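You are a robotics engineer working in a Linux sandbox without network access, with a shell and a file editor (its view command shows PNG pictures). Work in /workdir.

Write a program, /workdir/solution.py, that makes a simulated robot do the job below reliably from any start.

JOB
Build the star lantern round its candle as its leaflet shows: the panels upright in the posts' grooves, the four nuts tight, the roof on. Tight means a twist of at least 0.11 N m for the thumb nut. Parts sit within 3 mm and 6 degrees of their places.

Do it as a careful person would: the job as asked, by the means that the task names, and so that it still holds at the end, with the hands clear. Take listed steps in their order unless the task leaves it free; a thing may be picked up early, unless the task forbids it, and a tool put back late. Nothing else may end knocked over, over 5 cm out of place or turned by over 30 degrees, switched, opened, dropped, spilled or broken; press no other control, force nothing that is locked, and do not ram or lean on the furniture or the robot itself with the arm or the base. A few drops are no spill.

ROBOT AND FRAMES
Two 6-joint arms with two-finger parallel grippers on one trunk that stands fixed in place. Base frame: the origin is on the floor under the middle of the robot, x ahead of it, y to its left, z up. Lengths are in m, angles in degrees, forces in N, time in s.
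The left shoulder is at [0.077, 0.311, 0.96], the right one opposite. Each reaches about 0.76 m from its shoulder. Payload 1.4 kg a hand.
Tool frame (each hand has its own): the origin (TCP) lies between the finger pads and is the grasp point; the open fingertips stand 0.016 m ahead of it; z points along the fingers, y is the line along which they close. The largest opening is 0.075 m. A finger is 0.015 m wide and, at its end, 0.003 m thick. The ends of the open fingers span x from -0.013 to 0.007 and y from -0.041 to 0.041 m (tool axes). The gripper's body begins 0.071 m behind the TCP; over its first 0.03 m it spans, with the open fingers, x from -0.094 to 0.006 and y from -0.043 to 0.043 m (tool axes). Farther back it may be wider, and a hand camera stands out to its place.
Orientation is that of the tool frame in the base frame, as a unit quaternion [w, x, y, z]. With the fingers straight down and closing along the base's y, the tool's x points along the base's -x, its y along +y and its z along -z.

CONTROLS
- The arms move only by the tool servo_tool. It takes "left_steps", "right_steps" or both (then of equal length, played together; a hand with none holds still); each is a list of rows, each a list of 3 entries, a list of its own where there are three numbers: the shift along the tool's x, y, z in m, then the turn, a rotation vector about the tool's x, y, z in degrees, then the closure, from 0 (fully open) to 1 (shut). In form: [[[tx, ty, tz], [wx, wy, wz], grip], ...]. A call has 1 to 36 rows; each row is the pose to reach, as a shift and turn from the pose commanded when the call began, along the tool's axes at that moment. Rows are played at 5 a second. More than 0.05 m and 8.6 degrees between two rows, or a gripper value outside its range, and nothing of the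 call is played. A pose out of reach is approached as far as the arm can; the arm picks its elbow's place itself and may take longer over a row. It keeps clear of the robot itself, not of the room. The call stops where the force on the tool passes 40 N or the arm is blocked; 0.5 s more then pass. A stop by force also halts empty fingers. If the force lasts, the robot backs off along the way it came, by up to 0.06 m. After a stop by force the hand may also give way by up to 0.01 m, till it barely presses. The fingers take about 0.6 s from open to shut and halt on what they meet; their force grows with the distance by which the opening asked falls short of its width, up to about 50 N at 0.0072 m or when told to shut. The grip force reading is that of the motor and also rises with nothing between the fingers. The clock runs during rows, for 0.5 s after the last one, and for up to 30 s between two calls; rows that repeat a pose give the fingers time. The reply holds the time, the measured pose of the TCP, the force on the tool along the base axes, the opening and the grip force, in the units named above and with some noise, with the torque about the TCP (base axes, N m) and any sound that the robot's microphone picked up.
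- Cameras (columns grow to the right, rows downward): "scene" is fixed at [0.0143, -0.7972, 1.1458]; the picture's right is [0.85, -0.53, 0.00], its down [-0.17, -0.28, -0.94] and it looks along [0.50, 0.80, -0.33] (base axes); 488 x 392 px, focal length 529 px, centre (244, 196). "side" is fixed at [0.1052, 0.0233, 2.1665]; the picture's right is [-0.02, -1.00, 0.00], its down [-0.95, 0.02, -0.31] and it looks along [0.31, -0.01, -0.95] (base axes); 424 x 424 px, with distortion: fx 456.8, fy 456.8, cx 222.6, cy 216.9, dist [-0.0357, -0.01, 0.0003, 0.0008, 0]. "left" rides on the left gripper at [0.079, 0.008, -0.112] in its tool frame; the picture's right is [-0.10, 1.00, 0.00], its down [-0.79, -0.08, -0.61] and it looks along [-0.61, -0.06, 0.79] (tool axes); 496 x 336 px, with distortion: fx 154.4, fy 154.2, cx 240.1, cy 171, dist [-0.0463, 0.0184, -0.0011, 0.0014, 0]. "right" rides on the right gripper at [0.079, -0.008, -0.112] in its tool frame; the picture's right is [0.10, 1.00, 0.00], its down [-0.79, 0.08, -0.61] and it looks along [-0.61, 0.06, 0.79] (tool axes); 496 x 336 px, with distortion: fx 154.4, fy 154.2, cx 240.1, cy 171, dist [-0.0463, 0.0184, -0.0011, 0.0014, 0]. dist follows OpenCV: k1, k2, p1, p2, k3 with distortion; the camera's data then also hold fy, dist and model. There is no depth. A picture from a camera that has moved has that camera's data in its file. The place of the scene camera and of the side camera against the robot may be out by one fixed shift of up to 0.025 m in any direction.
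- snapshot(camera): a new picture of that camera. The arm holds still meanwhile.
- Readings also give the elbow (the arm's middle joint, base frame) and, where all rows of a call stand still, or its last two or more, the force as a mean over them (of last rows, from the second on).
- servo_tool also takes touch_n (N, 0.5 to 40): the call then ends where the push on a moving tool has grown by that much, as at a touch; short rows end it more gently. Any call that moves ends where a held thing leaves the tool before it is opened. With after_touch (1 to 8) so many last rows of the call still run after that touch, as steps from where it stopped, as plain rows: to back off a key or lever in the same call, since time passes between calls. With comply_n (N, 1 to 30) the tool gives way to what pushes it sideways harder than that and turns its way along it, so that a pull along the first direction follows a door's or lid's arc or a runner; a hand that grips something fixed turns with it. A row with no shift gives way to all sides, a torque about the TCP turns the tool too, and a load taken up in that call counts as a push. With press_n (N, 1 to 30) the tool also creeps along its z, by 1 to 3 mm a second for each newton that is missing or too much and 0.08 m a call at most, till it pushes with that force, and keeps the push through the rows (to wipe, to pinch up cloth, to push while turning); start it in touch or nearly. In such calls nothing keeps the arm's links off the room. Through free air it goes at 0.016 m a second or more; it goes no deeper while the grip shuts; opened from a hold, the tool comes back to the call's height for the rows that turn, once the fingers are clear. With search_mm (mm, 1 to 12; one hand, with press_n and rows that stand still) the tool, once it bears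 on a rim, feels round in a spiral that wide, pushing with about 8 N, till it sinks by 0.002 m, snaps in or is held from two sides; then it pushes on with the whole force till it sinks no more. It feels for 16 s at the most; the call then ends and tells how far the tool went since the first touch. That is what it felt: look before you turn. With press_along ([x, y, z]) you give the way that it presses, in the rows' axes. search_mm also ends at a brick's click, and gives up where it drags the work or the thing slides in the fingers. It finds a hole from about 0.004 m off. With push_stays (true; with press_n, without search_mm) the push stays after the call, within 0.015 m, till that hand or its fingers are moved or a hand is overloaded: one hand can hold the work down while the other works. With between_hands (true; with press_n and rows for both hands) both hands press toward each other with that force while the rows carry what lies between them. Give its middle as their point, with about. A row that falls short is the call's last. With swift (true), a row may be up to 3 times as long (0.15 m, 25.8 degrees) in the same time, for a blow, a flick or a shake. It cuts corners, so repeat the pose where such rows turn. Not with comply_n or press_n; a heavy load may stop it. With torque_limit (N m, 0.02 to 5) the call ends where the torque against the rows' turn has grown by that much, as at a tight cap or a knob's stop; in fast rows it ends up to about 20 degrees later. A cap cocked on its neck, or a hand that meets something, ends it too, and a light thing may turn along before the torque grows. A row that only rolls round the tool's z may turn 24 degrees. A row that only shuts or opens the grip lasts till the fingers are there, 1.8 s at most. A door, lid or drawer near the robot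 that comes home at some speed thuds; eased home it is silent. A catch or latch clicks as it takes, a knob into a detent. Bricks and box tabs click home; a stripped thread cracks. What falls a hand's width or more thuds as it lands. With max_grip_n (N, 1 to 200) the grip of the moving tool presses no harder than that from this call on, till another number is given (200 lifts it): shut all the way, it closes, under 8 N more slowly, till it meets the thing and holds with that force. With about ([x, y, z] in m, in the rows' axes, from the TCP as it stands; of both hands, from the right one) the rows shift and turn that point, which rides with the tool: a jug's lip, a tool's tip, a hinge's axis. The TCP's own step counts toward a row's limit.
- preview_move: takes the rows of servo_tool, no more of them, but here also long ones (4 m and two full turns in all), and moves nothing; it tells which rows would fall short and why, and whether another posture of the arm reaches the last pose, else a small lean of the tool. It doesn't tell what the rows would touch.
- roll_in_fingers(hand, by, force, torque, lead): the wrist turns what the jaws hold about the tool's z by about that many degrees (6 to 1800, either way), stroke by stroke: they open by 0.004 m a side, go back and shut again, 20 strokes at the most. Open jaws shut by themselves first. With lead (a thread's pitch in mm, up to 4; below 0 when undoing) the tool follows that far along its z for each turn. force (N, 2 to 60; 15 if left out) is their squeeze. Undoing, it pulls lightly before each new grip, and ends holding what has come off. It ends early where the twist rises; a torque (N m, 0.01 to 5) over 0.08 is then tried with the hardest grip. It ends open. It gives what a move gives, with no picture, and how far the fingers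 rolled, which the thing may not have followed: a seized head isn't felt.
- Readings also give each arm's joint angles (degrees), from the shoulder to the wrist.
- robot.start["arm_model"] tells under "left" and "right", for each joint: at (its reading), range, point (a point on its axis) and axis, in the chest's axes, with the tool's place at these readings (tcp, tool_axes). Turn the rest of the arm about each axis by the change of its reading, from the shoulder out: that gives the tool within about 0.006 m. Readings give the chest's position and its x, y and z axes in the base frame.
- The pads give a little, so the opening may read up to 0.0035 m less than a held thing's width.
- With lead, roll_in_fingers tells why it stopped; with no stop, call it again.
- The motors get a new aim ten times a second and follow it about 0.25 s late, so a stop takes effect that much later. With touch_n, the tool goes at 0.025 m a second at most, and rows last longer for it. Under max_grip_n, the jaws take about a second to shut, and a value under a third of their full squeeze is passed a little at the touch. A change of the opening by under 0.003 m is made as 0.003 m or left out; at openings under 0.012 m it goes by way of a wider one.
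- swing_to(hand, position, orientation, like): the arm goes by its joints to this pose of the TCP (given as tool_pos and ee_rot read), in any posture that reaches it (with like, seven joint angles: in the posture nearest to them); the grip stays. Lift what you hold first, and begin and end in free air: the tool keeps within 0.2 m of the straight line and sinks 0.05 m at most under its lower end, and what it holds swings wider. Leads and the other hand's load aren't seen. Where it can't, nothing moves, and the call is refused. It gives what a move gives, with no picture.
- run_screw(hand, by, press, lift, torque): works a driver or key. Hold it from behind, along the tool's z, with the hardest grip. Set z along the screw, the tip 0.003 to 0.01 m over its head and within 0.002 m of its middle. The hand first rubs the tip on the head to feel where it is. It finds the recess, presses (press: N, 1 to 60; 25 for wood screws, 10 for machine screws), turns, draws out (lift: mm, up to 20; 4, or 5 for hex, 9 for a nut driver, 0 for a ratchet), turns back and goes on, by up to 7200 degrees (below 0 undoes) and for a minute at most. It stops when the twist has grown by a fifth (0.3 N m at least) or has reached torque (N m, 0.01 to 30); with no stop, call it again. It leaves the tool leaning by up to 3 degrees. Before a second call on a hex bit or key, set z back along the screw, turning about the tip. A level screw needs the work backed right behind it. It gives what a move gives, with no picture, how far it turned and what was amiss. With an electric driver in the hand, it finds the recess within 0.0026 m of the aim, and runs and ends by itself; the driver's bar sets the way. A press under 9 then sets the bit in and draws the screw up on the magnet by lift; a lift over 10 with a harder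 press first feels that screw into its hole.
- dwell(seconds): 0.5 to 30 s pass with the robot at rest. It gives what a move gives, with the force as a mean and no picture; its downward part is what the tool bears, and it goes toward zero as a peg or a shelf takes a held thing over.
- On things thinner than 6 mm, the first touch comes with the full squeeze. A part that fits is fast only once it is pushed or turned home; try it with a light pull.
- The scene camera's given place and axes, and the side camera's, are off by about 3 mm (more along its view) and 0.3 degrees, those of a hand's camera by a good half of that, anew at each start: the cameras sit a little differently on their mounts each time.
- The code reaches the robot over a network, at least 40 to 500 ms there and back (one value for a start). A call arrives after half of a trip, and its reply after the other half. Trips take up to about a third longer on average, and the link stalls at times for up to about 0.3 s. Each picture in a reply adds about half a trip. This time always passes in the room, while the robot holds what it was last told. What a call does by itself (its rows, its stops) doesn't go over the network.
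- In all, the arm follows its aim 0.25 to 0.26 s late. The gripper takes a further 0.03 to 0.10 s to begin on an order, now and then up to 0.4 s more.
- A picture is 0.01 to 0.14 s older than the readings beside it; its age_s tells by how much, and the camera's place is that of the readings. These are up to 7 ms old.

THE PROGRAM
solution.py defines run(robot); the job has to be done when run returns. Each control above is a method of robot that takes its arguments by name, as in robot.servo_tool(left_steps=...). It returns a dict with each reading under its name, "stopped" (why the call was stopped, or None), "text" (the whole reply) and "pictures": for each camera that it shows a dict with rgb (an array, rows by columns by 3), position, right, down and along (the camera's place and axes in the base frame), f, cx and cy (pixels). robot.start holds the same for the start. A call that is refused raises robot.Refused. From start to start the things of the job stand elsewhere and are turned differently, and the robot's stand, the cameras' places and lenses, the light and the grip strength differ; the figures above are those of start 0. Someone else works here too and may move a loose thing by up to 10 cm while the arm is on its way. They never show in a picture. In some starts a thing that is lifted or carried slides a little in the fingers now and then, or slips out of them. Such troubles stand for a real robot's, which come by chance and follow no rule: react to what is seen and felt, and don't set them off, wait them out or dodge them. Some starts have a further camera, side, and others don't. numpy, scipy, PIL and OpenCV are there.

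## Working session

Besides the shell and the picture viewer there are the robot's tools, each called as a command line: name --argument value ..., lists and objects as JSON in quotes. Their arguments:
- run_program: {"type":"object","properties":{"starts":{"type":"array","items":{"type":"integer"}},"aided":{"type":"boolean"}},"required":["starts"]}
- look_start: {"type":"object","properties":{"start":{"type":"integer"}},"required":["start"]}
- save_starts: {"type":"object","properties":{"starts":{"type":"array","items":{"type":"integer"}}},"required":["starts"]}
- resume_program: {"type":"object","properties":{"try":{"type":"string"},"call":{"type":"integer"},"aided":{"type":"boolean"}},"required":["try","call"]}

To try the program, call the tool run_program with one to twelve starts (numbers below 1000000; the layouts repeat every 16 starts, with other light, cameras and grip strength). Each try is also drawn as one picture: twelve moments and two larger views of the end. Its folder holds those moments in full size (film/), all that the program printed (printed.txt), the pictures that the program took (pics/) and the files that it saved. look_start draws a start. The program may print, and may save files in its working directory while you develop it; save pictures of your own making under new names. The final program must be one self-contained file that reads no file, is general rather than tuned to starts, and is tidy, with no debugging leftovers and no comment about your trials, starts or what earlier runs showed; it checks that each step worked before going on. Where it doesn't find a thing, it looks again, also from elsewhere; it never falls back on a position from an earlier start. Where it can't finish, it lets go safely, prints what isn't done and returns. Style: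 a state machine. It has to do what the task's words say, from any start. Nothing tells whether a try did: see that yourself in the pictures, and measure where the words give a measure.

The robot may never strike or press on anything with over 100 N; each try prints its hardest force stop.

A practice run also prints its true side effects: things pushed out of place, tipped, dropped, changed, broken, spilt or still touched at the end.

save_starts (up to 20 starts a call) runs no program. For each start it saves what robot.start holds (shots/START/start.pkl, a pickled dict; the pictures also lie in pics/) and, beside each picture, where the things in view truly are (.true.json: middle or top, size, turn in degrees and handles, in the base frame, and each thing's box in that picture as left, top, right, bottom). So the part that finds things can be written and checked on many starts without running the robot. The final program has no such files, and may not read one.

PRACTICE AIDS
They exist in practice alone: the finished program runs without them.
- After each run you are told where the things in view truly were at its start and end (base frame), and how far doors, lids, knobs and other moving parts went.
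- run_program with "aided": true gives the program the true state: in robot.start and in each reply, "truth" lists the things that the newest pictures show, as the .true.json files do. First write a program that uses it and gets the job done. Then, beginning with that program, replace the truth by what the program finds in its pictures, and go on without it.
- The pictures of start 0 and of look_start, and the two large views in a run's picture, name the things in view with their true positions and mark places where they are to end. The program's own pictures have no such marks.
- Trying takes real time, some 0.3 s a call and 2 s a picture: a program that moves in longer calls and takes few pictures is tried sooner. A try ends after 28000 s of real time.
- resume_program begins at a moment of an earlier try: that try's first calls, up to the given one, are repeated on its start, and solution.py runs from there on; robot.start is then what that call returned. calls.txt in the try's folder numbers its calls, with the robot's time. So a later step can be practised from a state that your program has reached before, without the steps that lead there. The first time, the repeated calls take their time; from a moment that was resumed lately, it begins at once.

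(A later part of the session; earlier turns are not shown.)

View /workdir/view/a.png

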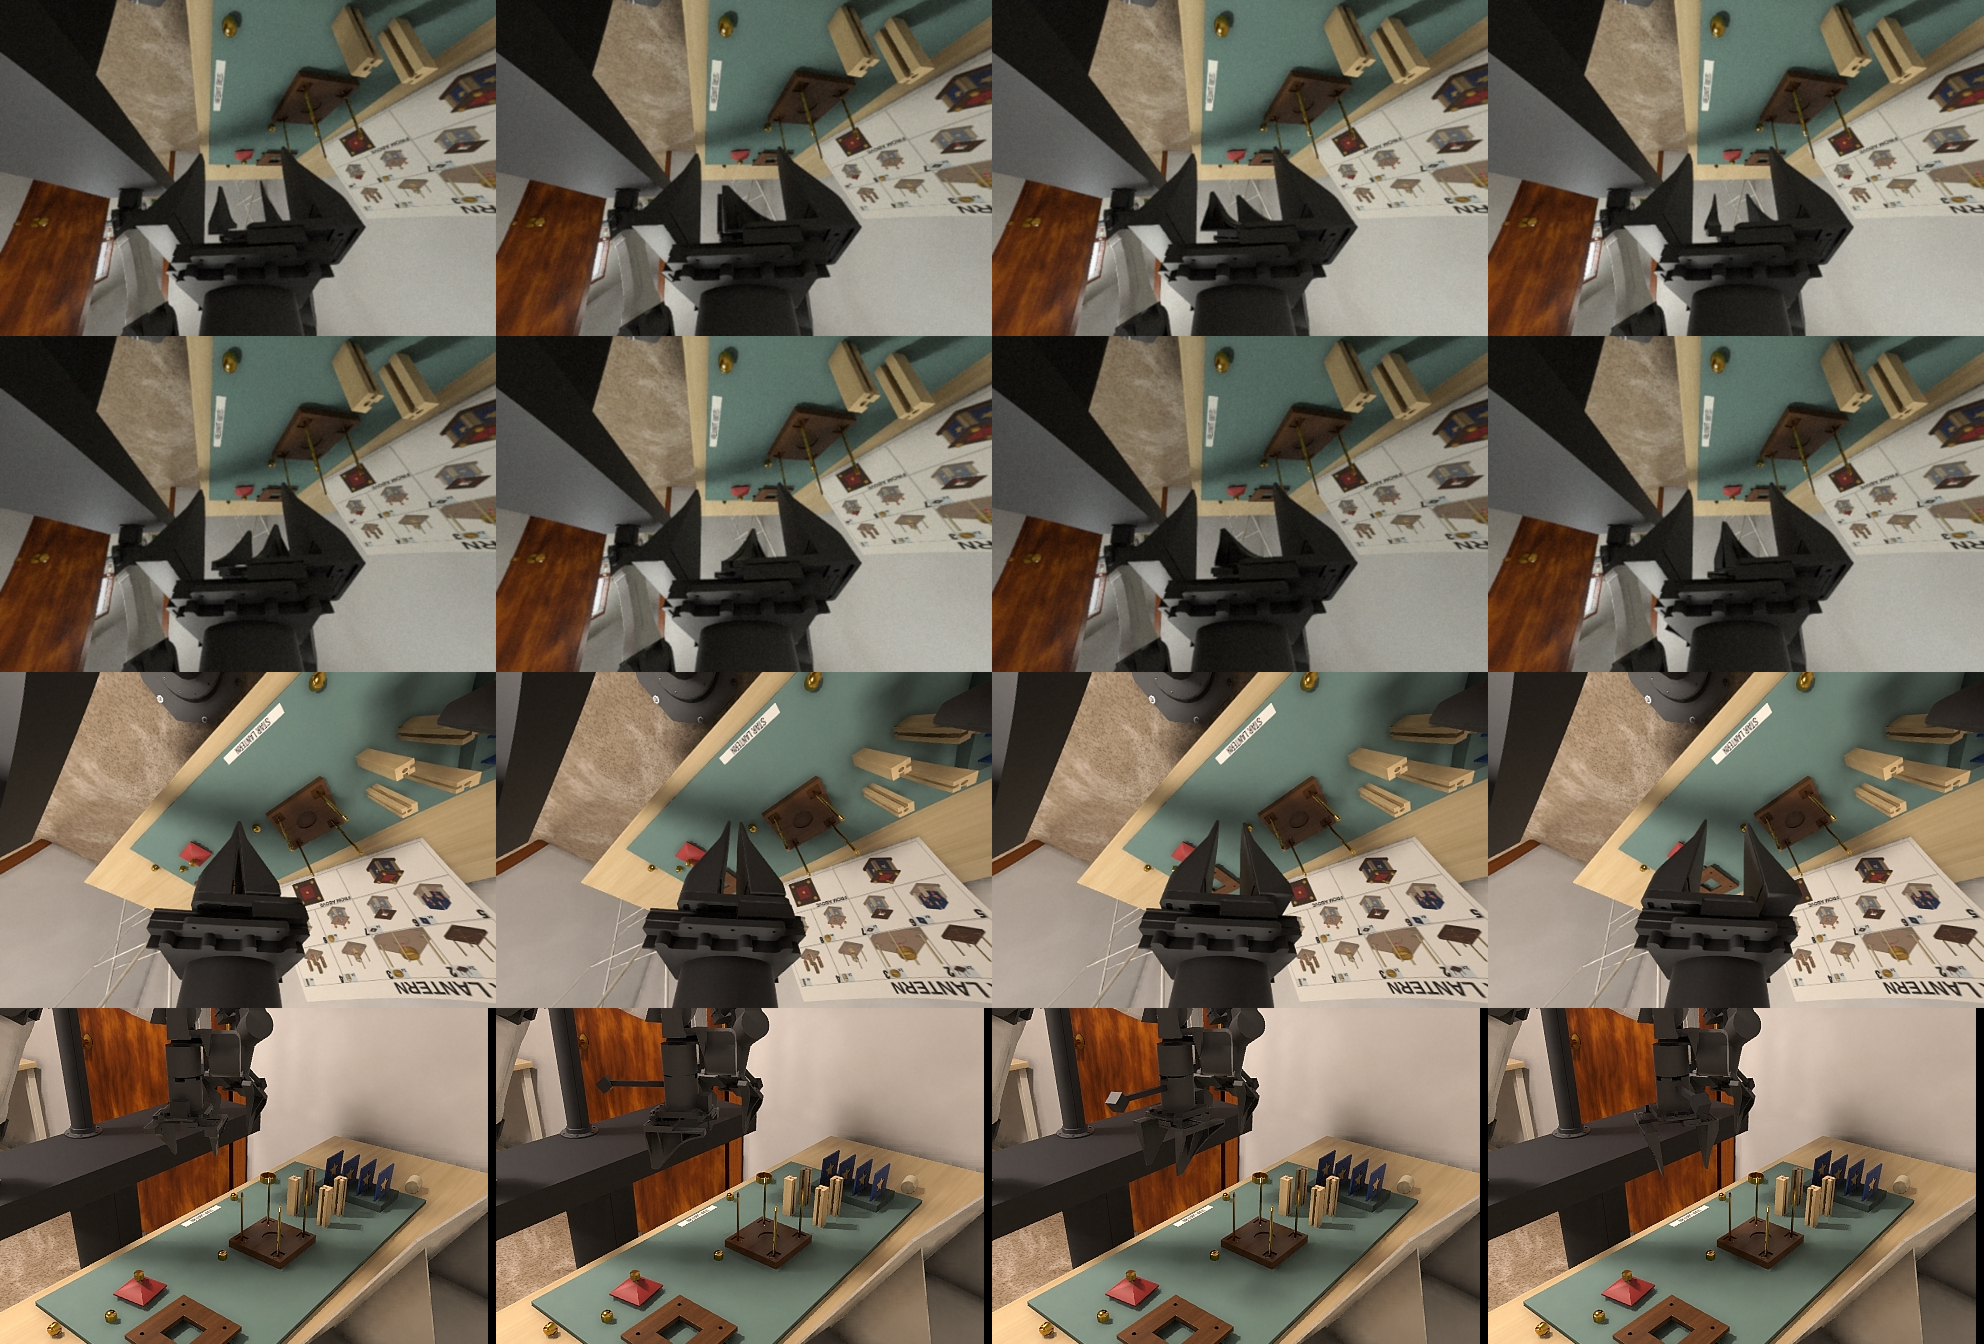

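```bash
cd /workdir && ls -la . src exp tools runs view | head -120 && cat src/a_geo.py
```

```text
.:
total 52
drwxr-xr-x 10 agent agent 4096 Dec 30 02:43 .
drwxr-xr-x 22 root  root  4096 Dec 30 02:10 ..
drwxr-xr-x  2 agent agent 4096 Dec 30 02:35 exp
drwxr-xr-x  2 agent agent 4096 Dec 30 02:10 pics
drwxr-xr-x  7 agent agent 4096 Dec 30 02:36 runs
drwxr-xr-x 18 agent agent 4096 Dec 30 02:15 shots
-rw-r--r--  1 agent agent 6636 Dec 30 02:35 solution.py
drwxr-xr-x  2 agent agent 4096 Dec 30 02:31 src
drwxr-xr-x  3 agent agent 4096 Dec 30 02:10 start0
drwxr-xr-x  2 agent agent 4096 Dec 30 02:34 tools
drwxr-xr-x  2 agent agent 4096 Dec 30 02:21 view

exp:
total 672
drwxr-xr-x  2 agent agent   4096 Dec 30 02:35 .
drwxr-xr-x 10 agent agent   4096 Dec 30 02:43 ..
-rw-r--r--  1 agent agent  18577 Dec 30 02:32 ba0.pkl
-rw-r--r--  1 agent agent   3628 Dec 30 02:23 base0.py
-rw-r--r--  1 agent agent   1513 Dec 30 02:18 e1.py
-rw-r--r--  1 agent agent   1828 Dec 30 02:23 e2.py
-rw-r--r--  1 agent agent   3008 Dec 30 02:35 e3.py
-rw-r--r--  1 agent agent 641629 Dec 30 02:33 err0.pkl

runs:
total 28
drwxr-xr-x  7 agent agent 4096 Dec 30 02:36 .
drwxr-xr-x 10 agent agent 4096 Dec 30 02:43 ..
drwxr-xr-x  3 agent agent 4096 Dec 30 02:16 002_start2
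drwxr-xr-x  4 agent agent 4096 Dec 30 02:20 003_start2
drwxr-xr-x  4 agent agent 4096 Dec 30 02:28 004_start18
drwxr-xr-x  4 agent agent 4096 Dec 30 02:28 004_start2
drwxr-xr-x  4 agent agent 4096 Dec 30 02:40 005_start18

src:
total 12
drwxr-xr-x  2 agent agent 4096 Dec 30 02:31 .
drwxr-xr-x 10 agent agent 4096 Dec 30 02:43 ..
-rw-r--r--  1 agent agent 2274 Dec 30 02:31 a_geo.py

tools:
total 60
drwxr-xr-x  2 agent agent 4096 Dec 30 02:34 .
drwxr-xr-x 10 agent agent 4096 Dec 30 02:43 ..
-rw-r--r--  1 agent agent 3139 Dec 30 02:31 ba0.py
-rw-r--r--  1 agent agent  719 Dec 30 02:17 kin0.py
-rw-r--r--  1 agent agent  881 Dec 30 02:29 ld.py
-rw-r--r--  1 agent agent  693 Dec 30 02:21 mont.py
-rw-r--r--  1 agent agent  405 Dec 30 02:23 t1.py
-rw-r--r--  1 agent agent  277 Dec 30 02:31 t2.py
-rw-r--r--  1 agent agent 1455 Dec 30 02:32 t3.py
-rw-r--r--  1 agent agent 2408 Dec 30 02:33 t4.py
-rw-r--r--  1 agent agent  430 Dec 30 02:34 t5.py
-rw-r--r--  1 agent agent  685 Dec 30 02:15 tr.py
-rw-r--r--  1 agent agent 9980 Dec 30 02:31 v0.py

view:
total 10924
drwxr-xr-x  2 agent agent    4096 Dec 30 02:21 .
drwxr-xr-x 10 agent agent    4096 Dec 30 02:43 ..
-rw-r--r--  1 agent agent 4202557 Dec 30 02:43 a.png
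-rw-r--r--  1 agent agent 2374910 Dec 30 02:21 b.png
-rw-r--r--  1 agent agent 2284717 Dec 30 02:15 sc0.png
-rw-r--r--  1 agent agent 2307031 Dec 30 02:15 sc1.png
"""Builds the star lantern: cup, candle, posts, panels, top frame, nuts, roof.

The hand cameras fit edge models of the parts to their pictures. A Kalman filter
turns these fits into the parts' poses and into the error of each arm. Every part
is planned as a grasp that is reachable and free at both its ends, steered to its
seat by sight, and checked there. A state machine orders the steps and repeats
those that fail.
"""
import itertools

import cv2
import numpy as np
from scipy.spatial.transform import Rotation

MM = 1e-3
DEG = np.pi / 180
HANDS = ("left", "right")
UP = np.array([0.0, 0.0, 1.0])


# ---------------------------------------------------------------- poses

def rot_x(a):
    c, s = np.cos(a), np.sin(a)
    return np.array([[1, 0, 0], [0, c, -s], [0, s, c]])


def rot_y(a):
    c, s = np.cos(a), np.sin(a)
    return np.array([[c, 0, s], [0, 1, 0], [-s, 0, c]])


def rot_z(a):
    c, s = np.cos(a), np.sin(a)
    return np.array([[c, -s, 0], [s, c, 0], [0, 0, 1]])


def rot_exp(w):
    return cv2.Rodrigues(np.asarray(w, float))[0]


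def rot_log(R):
    return Rotation.from_matrix(R).as_rotvec()


def pose(p=(0, 0, 0), R=None):
    T = np.eye(4)
    T[:3, 3] = p
    if R is not None:
        T[:3, :3] = R
    return T


def inv(T):
    return pose(-T[:3, :3].T @ T[:3, 3], T[:3, :3].T)


def apply(T, points):
    return np.asarray(points) @ T[:3, :3].T + T[:3, 3]


def shifted(T, d):
    return pose(T[:3, 3] + d, T[:3, :3])


def nudged(T, d):
    """T shifted by d[:3] and turned about its own origin by d[3:], in its parent's axes."""
    return pose(T[:3, 3] + d[:3], rot_exp(d[3:]) @ T[:3, :3])


def offset(A, B):
    """The nudge that takes pose A to pose B."""
    return np.r_[B[:3, 3] - A[:3, 3], rot_log(B[:3, :3] @ A[:3, :3].T)]


def unit(v):
    v = np.asarray(v, float)
    return v / np.maximum(np.linalg.norm(v, axis=-1, keepdims=True), 1e-12)


def norm(v):
    return float(np.linalg.norm(v))


def skew(v):
    return np.array([[0, -v[2], v[1]], [v[2], 0, -v[0]], [-v[1], v[0], 0]])


def wrap(a, period=2 * np.pi):
    return (a + period / 2) % period - period / 2


def yaw_of(T):
    return float(np.arctan2(T[1, 0] - T[0, 1], T[0, 0] + T[1, 1]))


def tilt_of(T):
    return float(np.arccos(np.clip(T[2, 2], -1, 1)))
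```

```bash
cd /workdir && cat exp/base0.py && cat tools/v0.py && cat tools/ld.py
```

```text
import numpy as np, time, pickle, os, sys
from scipy.spatial.transform import Rotation as Ro
np.set_printoptions(precision=4,suppress=True,linewidth=160)
def pose_of(r,h):
    q=r[h+'_ee_rot']
    return np.array(r[h+'_tool_pos'],float),Ro.from_quat([q[1],q[2],q[3],q[0]]).as_matrix()
def rx(a): c,s=np.cos(a),np.sin(a); return np.array([[1,0,0],[0,c,-s],[0,s,c]])
def ry(a): c,s=np.cos(a),np.sin(a); return np.array([[c,0,s],[0,1,0],[-s,0,c]])
def rz(a): c,s=np.cos(a),np.sin(a); return np.array([[c,-s,0],[s,c,0],[0,0,1]])
def orient(az,tilt,roll=0):
    return rz(np.radians(az))@ry(-np.radians(tilt))@np.diag([-1.,1,-1])@rz(np.radians(roll))
M=np.diag([1.,-1,1]); R0=np.array([[1.,0,0],[0,0,1],[0,-1,0]])
SH=np.array([0.06,-0.3,0.96]); L1=0.264; L2=np.hypot(.06,.245); A2=np.arctan2(.06,.245); L3=0.074; L4=0.1664; OFF=0.044
LIM=np.radians([[-148,173],[-88,118],[2,175],[-88,88],[2,178],[-118,118]])
def fk(h,q):
    R=rz(q[0]);p=SH+R@[.02,0,0]
    R=R@ry(q[1]);p=p+R@[0,0,L1]
    R=R@ry(q[2]);p=p+R@[-.06,0,.245]
    R=R@ry(q[3]);p=p+R@[0,0,L3]
    R=R@rx(q[4])@ry(q[5])@R0;p=p+R@[OFF,0,L4]
    return (M@p,M@R@M) if h=='left' else (p,R)
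def ik(h,p,R):
    p=np.array(p,float)
    if h=='left': p,R=M@p,M@R@M
    W=p-R@[OFF,0,L4]-SH
    q1=np.arctan2(W[1],W[0]); Rl=rz(-q1)@R; z=Rl[:,2]
    q5=np.arccos(np.clip(z[1],-1,1)); pit=np.arctan2(z[0],z[2])%(2*np.pi)
    Q=rx(-q5)@ry(-pit)@Rl@R0.T; q6=np.arctan2(Q[0,2],Q[0,0])
    u=np.hypot(W[0],W[1])-.02-L3*np.sin(pit); v=W[2]-L3*np.cos(pit)
    c=(u*u+v*v-L1*L1-L2*L2)/(2*L1*L2)
    if abs(c)>1: return None
    e=np.arccos(c); q2=np.arctan2(u,v)-np.arctan2(L2*np.sin(e),L1+L2*c)
    q=np.array([q1,q2,e+A2,pit-q2-e-A2,q5,q6])
    if (q<LIM[:,0]).any() or (q>LIM[:,1]).any(): return None
    return q
def qread(r,h): return np.radians(np.array(r[h+'_joint angles'])[[0,1,3,4,5,6]])
class Rig:
    def __init__(s,robot):
        s.robot=robot; s.r=dict(robot.start); s.grip={'left':0,'right':0}; s.log=[]
        s.cmd={h:pose_of(s.r,h) for h in('left','right')}
    def call(s,name,**k):
        t=time.time()
        r=getattr(s.robot,name)(**k)
        s.r.update(r); s.log.append((name,k,r,time.time()-t,dict(s.cmd)))
        return r
    def move(s,h,p,R,step=0.045,turn=8,grip=None,hold=0,joint=False,quiet=False,**k):
        if grip is not None: s.grip[h]=grip
        p0,Ra=s.cmd[h]; p=np.array(p,float)
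        q=ik(h,p,R)
        if q is None or q[2]<np.radians(22): print('UNREACHABLE',h,p); return None
        d=Ra.T@(p-p0); w=Ro.from_matrix(Ra.T@R).as_rotvec(degrees=True)
        n=int(max(1,np.ceil(np.linalg.norm(d)/step),np.ceil(np.linalg.norm(w)/turn)))
        rows=[[(d*i/n).tolist(),(w*i/n).tolist(),s.grip[h]] for i in list(range(1,n+1))+[n]*hold]
        if joint:
            q0=ik(h,p0,Ra); n=int(n*1.3)+1; rows=[]
            for i in list(range(1,n+1))+[n]*hold:
                pi,Ri=fk(h,q0+(q-q0)*i/n)
                rows.append([(Ra.T@(pi-p0)).tolist(),Ro.from_matrix(Ra.T@Ri).as_rotvec(degrees=True).tolist(),s.grip[h]])
        s.cmd[h]=(p,R)
        r=s.call('servo_tool',**{h+'_steps':rows},**k)
        pm,Rm=pose_of(r,h)
        extra=[a+':'+str(b) for a,b in r.items() if 'reach' in a or 'sound' in a or 'hear' in a]
        if not quiet: print(h,'to',p,'err mm',((pm-p)*1e3).round(1),'dq',np.degrees(qread(r,h)-q).round(2),r['stopped'],r[h+'_contact_force'],r[h+'_finger_gap'],extra)
        if r['stopped'] or any('reach' in e for e in extra): s.cmd[h]=(pm,Rm)
        return r
    def snap(s,c):
        r=s.call('snapshot',camera=c); return r
    def save(s):
        pickle.dump((dict(s.robot.start),s.log),open('log.pkl','wb'))
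# prototype fitter for geometry measurement
exec(open('/workdir/src/a_geo.py').read())
import sys; sys.path.insert(0,'/workdir/tools')
from ld import *
np.set_printoptions(precision=3,suppress=True,linewidth=170)
class Shape:
    def __init__(s): s.e=[]; s.solids=[]; s.g=0
    def edge(s,a,b,na,nb,mode,tone,name):
        s.e.append((np.r_[a,b,unit(na),unit(nb)],mode,tone,name))
    def prism(s,poly,z0,z1,tone,name,hole=False,sides=True,bottom=True,smooth=False):
        poly=np.array(poly,float); n=len(poly)
        N=[np.r_[unit([poly[(i+1)%n][1]-poly[i][1],poly[i][0]-poly[(i+1)%n][0]]),0]*(-1 if hole else 1) for i in range(n)]
        for i in range(n):
            a,b=poly[i],poly[(i+1)%n]
            s.edge([*a,z1],[*b,z1],UP,N[i],0,tone,name+'_top')
            if bottom: s.edge([*a,z0],[*b,z0],-UP,N[i],0,tone,name+'_bot')
            if sides: s.edge([*a,z0],[*a,z1],N[i-1],N[i],1 if smooth else 0,tone,name+'_side')
    def lathe(s,prof,tone,name,at=(0,0),n=24,ph=0,flat=False):
        # prof: (r,z,sharp) from the bottom outward up
        an=ph+np.arange(n+1)*2*np.pi/n; mid=(an[1:]+an[:-1])/2; k=np.cos(np.pi/n)
        sc=1/k if flat else 2/(1+k)
        pt=lambda j,i:[at[0]+prof[j][0]*sc*np.cos(an[i]),at[1]+prof[j][0]*sc*np.sin(an[i]),prof[j][1]]
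        def nm(j,i):
            dr,dz=prof[j+1][0]-prof[j][0],prof[j+1][1]-prof[j][1]
            return [dz*np.cos(mid[i]),dz*np.sin(mid[i]),-dr]
        for j in range(len(prof)-1):
            for i in range(n):
                if prof[j][1]!=prof[j+1][1]: s.edge(pt(j,i),pt(j+1,i),nm(j,i-1),nm(j,i),0 if flat else 1,tone,f'{name}_s{j}')
                if j>0: s.edge(pt(j,i),pt(j,i+1),nm(j-1,i),nm(j,i),0 if prof[j][2] else 1,tone,f'{name}_r{j}')
    def box(s,lo,hi): s.solids.append((np.array(lo,float)*MM,np.array(hi,float)*MM))
    def done(s):
        E=np.array([e[0] for e in s.e]); s.A=E[:,:3]*MM;s.B=E[:,3:6]*MM;s.Na=E[:,6:9];s.Nb=E[:,9:]
        s.mode=np.array([e[1] for e in s.e]); s.tone=np.array([e[2] for e in s.e]); s.name=np.array([e[3] for e in s.e]); return s
def rect(a,b,x=0,y=0): return [(x-a,y-b),(x+a,y-b),(x+a,y+b),(x-a,y+b)]
def circ(r,x=0,y=0,n=16): return [(x+r*np.cos(t),y+r*np.sin(t)) for t in np.arange(n)*2*np.pi/n]
G=dict(mx=165,my=345,mh=9,bw=60,bh=12,rs=44,rr=2,rh=116,sock=10.6,rec=20.7,pw=10,gw=2.7,gd=5,bore=3,fo=21,fh=3,star=24,starz=40,
       nr=9,nc=10,cr=20,ci=18,er=31,ez=6,eh=8.5,pz=26,pr=7,kr=9,kz=31,kt=41,kr2=6.5,rackx0=-25,rackx1=150,racky=46,rackh=14,ftx=0)
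def shapes(G):
    g=type('g',(),G);S={}
    s=S['mat']=Shape(); s.prism(rect(g.mx,g.my),-g.mh,0,0,'mat'); s.box((-g.mx,-g.my,-g.mh),(g.mx,g.my,0))
    s=S['lantern base']=Shape(); s.prism(rect(g.bw,g.bw),0,g.bh,1,'plate'); s.box((-g.bw,-g.bw,0),(g.bw,g.bw,g.bh))
    s.prism(circ(g.rec,n=24),0,g.bh,1,'recess',True,False,False)
    for x,y in rect(g.rs,g.rs):
        s.lathe([(g.rr,g.bh+3,0),(g.rr,g.rh-2,0),(g.rr*.5,g.rh,0),(0,g.rh,0)],2,'rod',(x,y),12); s.box((x-1.6,y-1.6,0),(x+1.6,y+1.6,g.rh-1))
        s.prism(rect(g.sock,g.sock,x,y),0,g.bh,1,'sock',True,False,False)
    s=S['grooved post']=Shape(); w=g.pw;a=g.gw;d=w-g.gd
    s.prism(rect(w,w),0,85,3,'post'); s.box((-w,-w,0),(w,w,85)); s.prism(circ(g.bore,n=12),0,85,3,'bore',True,False,False)
    for k in (0,1):
        R=rot_z(k*np.pi/2)
        for sg in(-1,1):
            s.edge(R@[w,sg*a,85],R@[d,sg*a,85],UP,R@[0,-sg,0],0,3,'gside'); s.edge(R@[w,sg*a,0],R@[w,sg*a,85],R@[1,0,0],R@[1,-sg*.01,0],0,3,'glip')
        s.edge(R@[d,-a,85],R@[d,a,85],UP,R@[1,0,0],0,3,'gfloor')
    s=S['star panel']=Shape(); s.prism(rect(36,2),0,80,4,'panel'); s.box((-36,-2,0),(36,2,80))
    for sg in(-1,1):
        pts=[[(g.star if i%2==0 else g.star*G.get('stin',.4))*np.sin(i*np.pi/5),sg*2,g.starz+(g.star if i%2==0 else g.star*G.get('stin',.4))*np.cos(i*np.pi/5)] for i in range(11)]
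        for i in range(10): s.edge(pts[i],pts[i+1],[0,sg,0],[0,sg,0],0,4,'star')
    s=S['top frame']=Shape(); s.prism(rect(60,60),0,8,1,'frame'); s.prism(rect(g.fo,g.fo),0,8,1,'open',True,False)
    for lo,hi in(((-60,-60),(60,-g.fo)),((-60,g.fo),(60,60)),((-60,-60),(-g.fo,60)),((g.fo,-60),(60,60))): s.box((*lo,0),(*hi,8))
    for x,y in rect(g.rs,g.rs): s.prism(circ(g.fh,x,y,12),0,8,1,'fhole',True,False,False)
    s=S['thumb nut']=Shape(); s.lathe([(0,0,1),(g.nr,0,1),(g.nr,g.nc,0),(g.nr*.85,g.nc+(16-g.nc)*G.get('n1',.5),0),(g.nr*.5,g.nc+(16-g.nc)*G.get('n2',.87),0),(0,16,0)],2,'nut',n=16); s.box((-7,-7,0),(7,7,13))
    s=S['candle cup']=Shape(); s.lathe([(0,0,1),(g.cr,0,1),(g.cr,16,1),(g.ci,16,1),(g.ci,15,0)],2,'cup'); s.box((-14,-14,0),(14,14,15))
    s=S['battery candle']=Shape(); s.lathe([(0,0,1),(17,0,1),(17,40,1),(0,40,0)],5,'candle'); s.box((-12,-12,0),(12,12,40))
    s=S['lantern roof']=Shape(); s.lathe([(0,g.ez,1),(g.er,g.ez,1),(g.er,g.eh,1),(g.pr,g.pz,1),(0,g.pz,0)],6,'roof',n=4,ph=np.pi/4,flat=True); s.box((-g.er,-g.er,g.ez),(g.er,g.er,g.eh)); s.box((-14,-14,0),(14,14,18))
    s.lathe([(0,g.kz,0),(g.kr,g.kz,1),(g.kr,g.kt,1),(g.kr2,44,1),(0,44,0)],2,'knob',n=16); s.box((-7,-7,g.kz),(7,7,44))
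    s=S['rack']=Shape(); s.prism([(g.rackx0,-g.racky),(g.rackx1,-g.racky),(g.rackx1,g.racky),(g.rackx0,g.racky)],0,g.rackh,0,'rack'); s.box((g.rackx0,-g.racky,0),(g.rackx1,g.racky,g.rackh))
    return {k:v.done() for k,v in S.items()}
class View:
    def __init__(s,pic):
        s.rgb=pic['rgb']; s.img=pic['rgb'].astype(np.float32); s.h,s.w=s.rgb.shape[:2]
        s.f=np.array([pic['f'],pic.get('fy',pic['f'])]); s.c=np.array([pic['cx'],pic['cy']],float)-PIX; s.k=np.array(pic.get('dist',np.zeros(5)),float)
        U,_,V=np.linalg.svd(np.c_[pic['right'],pic['down'],pic['along']]); s.T=pose(pic['position'],U@V); s.T0=s.T.copy()
        g=cv2.GaussianBlur(s.img,(0,0),1); s.dark=cv2.dilate(((g.max(2)<85)&(g.max(2)-g.min(2)<12)&(np.arange(s.h)[:,None]>140)).astype(np.uint8),np.ones((7,7),np.uint8))
    def px(s,Pc):
        z=np.maximum(Pc[...,2],1e-3); x=Pc[...,0]/z;y=Pc[...,1]/z; r2=x*x+y*y;k=s.k; f=1+r2*(k[0]+r2*(k[1]+r2*k[4]))
        return np.stack([x*f+2*k[2]*x*y+k[3]*(r2+2*x*x),y*f+k[2]*(r2+2*y*y)+2*k[3]*x*y],-1)*s.f+s.c
    def project(s,P): return s.px((P-s.T[:3,3])@s.T[:3,:3])
PIX=0.5
def hidden(C,P,things,S):
    hid=np.zeros(len(P),bool)
    for kind,T in things:
        Ti=inv(T);c=apply(Ti,C);d=apply(Ti,P)-c; d=np.where(np.abs(d)<1e-9,1e-9,d)
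        for lo,hi in S[kind].solids:
            a=(lo+3e-4-c)/d;b=(hi-3e-4-c)/d
            t0=np.minimum(a,b).max(1);t1=np.maximum(a,b).min(1); hid|=(t0<t1)&(t0<1)&(t1>0)
    return hid
def samples(v,things,S,gap=2.):
    out=[];C=v.T[:3,3]
    for k,(kind,T) in enumerate(things):
        s=S[kind];c=apply(inv(T),C);m=unit(c-(s.A+s.B)/2)
        fa=(m*s.Na).sum(1)>0;fb=(m*s.Nb).sum(1)>0
        ix=np.nonzero(np.where(s.mode==1,fa!=fb,fa|fb))[0]
        A=apply(T,s.A[ix]);B=apply(T,s.B[ix]); dist=np.linalg.norm((A+B)/2-C,axis=1)
        n=np.clip(np.round(np.linalg.norm(np.cross(B-A,unit((A+B)/2-C)),axis=1)/dist*v.f[0]/gap+.25),0,150).astype(int)
        e=np.repeat(ix,n); fr=(np.arange(n.sum())-np.repeat(np.cumsum(n)-n,n)+.5)/np.repeat(n,n)
        P=apply(T,s.A[e]+fr[:,None]*(s.B[e]-s.A[e])); D=unit((s.B[e]-s.A[e])@T[:3,:3].T); O=(s.Na[e]+s.Nb[e])@T[:3,:3].T
        out.append((np.full(len(e),k),e,fr,P,D,O,fa[e]!=fb[e],s.tone[e],s.name[e]))
    o,e,fr,P,D,O,sil,tone,name=[np.concatenate(x) for x in zip(*out)]
    Pc=(P-C)@v.T[:3,:3];uv=v.px(Pc)
    ok=(Pc[:,2]>.02)&(uv>3).all(1)&(uv[:,0]<v.w-4)&(uv[:,1]<v.h-4)&(np.hypot(Pc[:,0],Pc[:,1])<2.2*Pc[:,2])
    ok[ok]&=~hidden(C,P[ok],things,S); ok[ok]&=v.dark[uv[ok,1].astype(int),uv[ok,0].astype(int)]==0
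    o,e,fr,P,D,O,sil,tone,name,uv=[x[ok] for x in(o,e,fr,P,D,O,sil,tone,name,uv)]
    t=unit(v.project(P+D*1e-4)-uv); n=np.c_[-t[:,1],t[:,0]]; n*=np.where(((v.project(P+O*1e-4)-uv)*n).sum(1)<0,-1,1)[:,None]
    return dict(o=o,e=e,fr=fr,P=P,uv=uv,t=t,n=n,sil=sil,tone=tone,name=name)
def search(v,m,L,img=None):
    x=np.arange(-L-1.5,L+1.51,.5)
    pr=0
    for a in(-1,0,1):
        q=(m['uv'][:,None]+x[None,:,None]*m['n'][:,None]+a*m['t'][:,None]).astype(np.float32)
        pr=pr+cv2.remap(v.img if img is None else img,q[...,0],q[...,1],cv2.INTER_CUBIC,borderMode=cv2.BORDER_REPLICATE)/3
    g=pr[:,4:]-pr[:,:-4]; g=g-0.6*g.mean(2,keepdims=True)*m['sil'][:,None,None]; g=np.linalg.norm(g,axis=2); xs=x[2:-2]
    pk=(g[:,1:-1]>=g[:,2:])&(g[:,1:-1]>g[:,:-2]); sc=pk*g[:,1:-1]*np.exp(-.5*(xs[1:-1]/L)**2)
    j=sc.argmax(1)+1;i=np.arange(len(j));a,b,c=g[i,j-1],g[i,j],g[i,j+1]
    d=xs[j]+.25*(a-c)/np.minimum(a-2*b+c,-1e-6)
    return d,np.where(sc.max(1)>0,b**2/(b**2+15**2),0)
def pjac(v,m):
    return np.stack([((v.project(m['P']+e*1e-5)-m['uv'])*m['n']).sum(1)/1e-5 for e in np.eye(3)],1)
def fitcam(v,things,S,Ls=(12,8,6,4,3,2,2,1.5),use=None):
    for L in Ls:
        m=samples(v,things,S); d,w=search(v,m,L); w=w*np.where(m['sil'],1,.3 if L<4 else 0)
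        if use is not None: w=w*use(m)
        g=pjac(v,m); J=-np.c_[g,np.cross(m['P']-v.T[:3,3],g)]; x=np.zeros(6)
        for it in range(6):
            r=d-J@x; ww=w/(1+(r/(.25*L*(2 if it<2 else 1)))**2)**2
            pri=np.diag([1/.01**2]*3+[1/.1**2]*3)*(10 if L>4 else .1)
            x=np.linalg.solve(J.T@(J*ww[:,None])+pri,J.T@(ww*d)-pri@offset(v.T0,v.T))
        v.T=nudged(v.T,x)
    return m,r,ww,w
def draw(v,things,S,sc=3):
    im=cv2.resize(v.rgb,None,fx=sc,fy=sc,interpolation=cv2.INTER_CUBIC); m=samples(v,things,S)
    for uv,s in zip(m['uv'],m['sil']):
        cv2.circle(im,tuple(np.round(((uv+.5)*sc-.5)*16).astype(int)),12,(255,0,255) if s else (0,255,255),-1,cv2.LINE_AA,4)
    return im
def from_truth(tr):
    out=[]
    for t in tr:
        R=rot_z(t['yaw']*DEG)
        if t['name']=='star panel': R=R@rot_x(-t['tilt']*DEG*PSIGN)
        elif t['tilt']>5: continue
        h=t['size'][2]; c=np.array(t['centre']); 
        if t['name']=='star panel': out.append((t['name'],pose(c-R[:,2]*h/2,R)))
        else: out.append((t['name'],pose([c[0],c[1],t['foot_top_z'][0]],R)))
    return out
PSIGN=-1
import pickle,numpy as np,cv2
def pics(run):
    st,log=pickle.load(open(f'/workdir/runs/{run}/log.pkl','rb'))
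    out=[];last=st
    for l in log:
        r=l[2]
        if l[0]=='snapshot':
            c=l[1]['camera']; out.append(dict(cam=c,pic=r['pictures'][c],r=last,truth=r.get('truth'),cmd=l[4]))
        else: last=r
    return st,out
def sheet(ims,cols,out,sc=1,labels=None):
    ims=[cv2.resize(i,None,fx=sc,fy=sc,interpolation=cv2.INTER_CUBIC) if sc!=1 else i.copy() for i in ims]
    h=max(i.shape[0] for i in ims);w=max(i.shape[1] for i in ims)
    W=np.zeros((h*((len(ims)+cols-1)//cols),w*cols,3),np.uint8)
    for k,i in enumerate(ims):
        i=np.ascontiguousarray(i)
        if labels is not None: cv2.putText(i,str(labels[k]),(3,14),0,0.5,(255,255,0),1)
        W[k//cols*h:k//cols*h+i.shape[0],k%cols*w:k%cols*w+i.shape[1]]=i
    cv2.imwrite(out,W[:,:,::-1])
```

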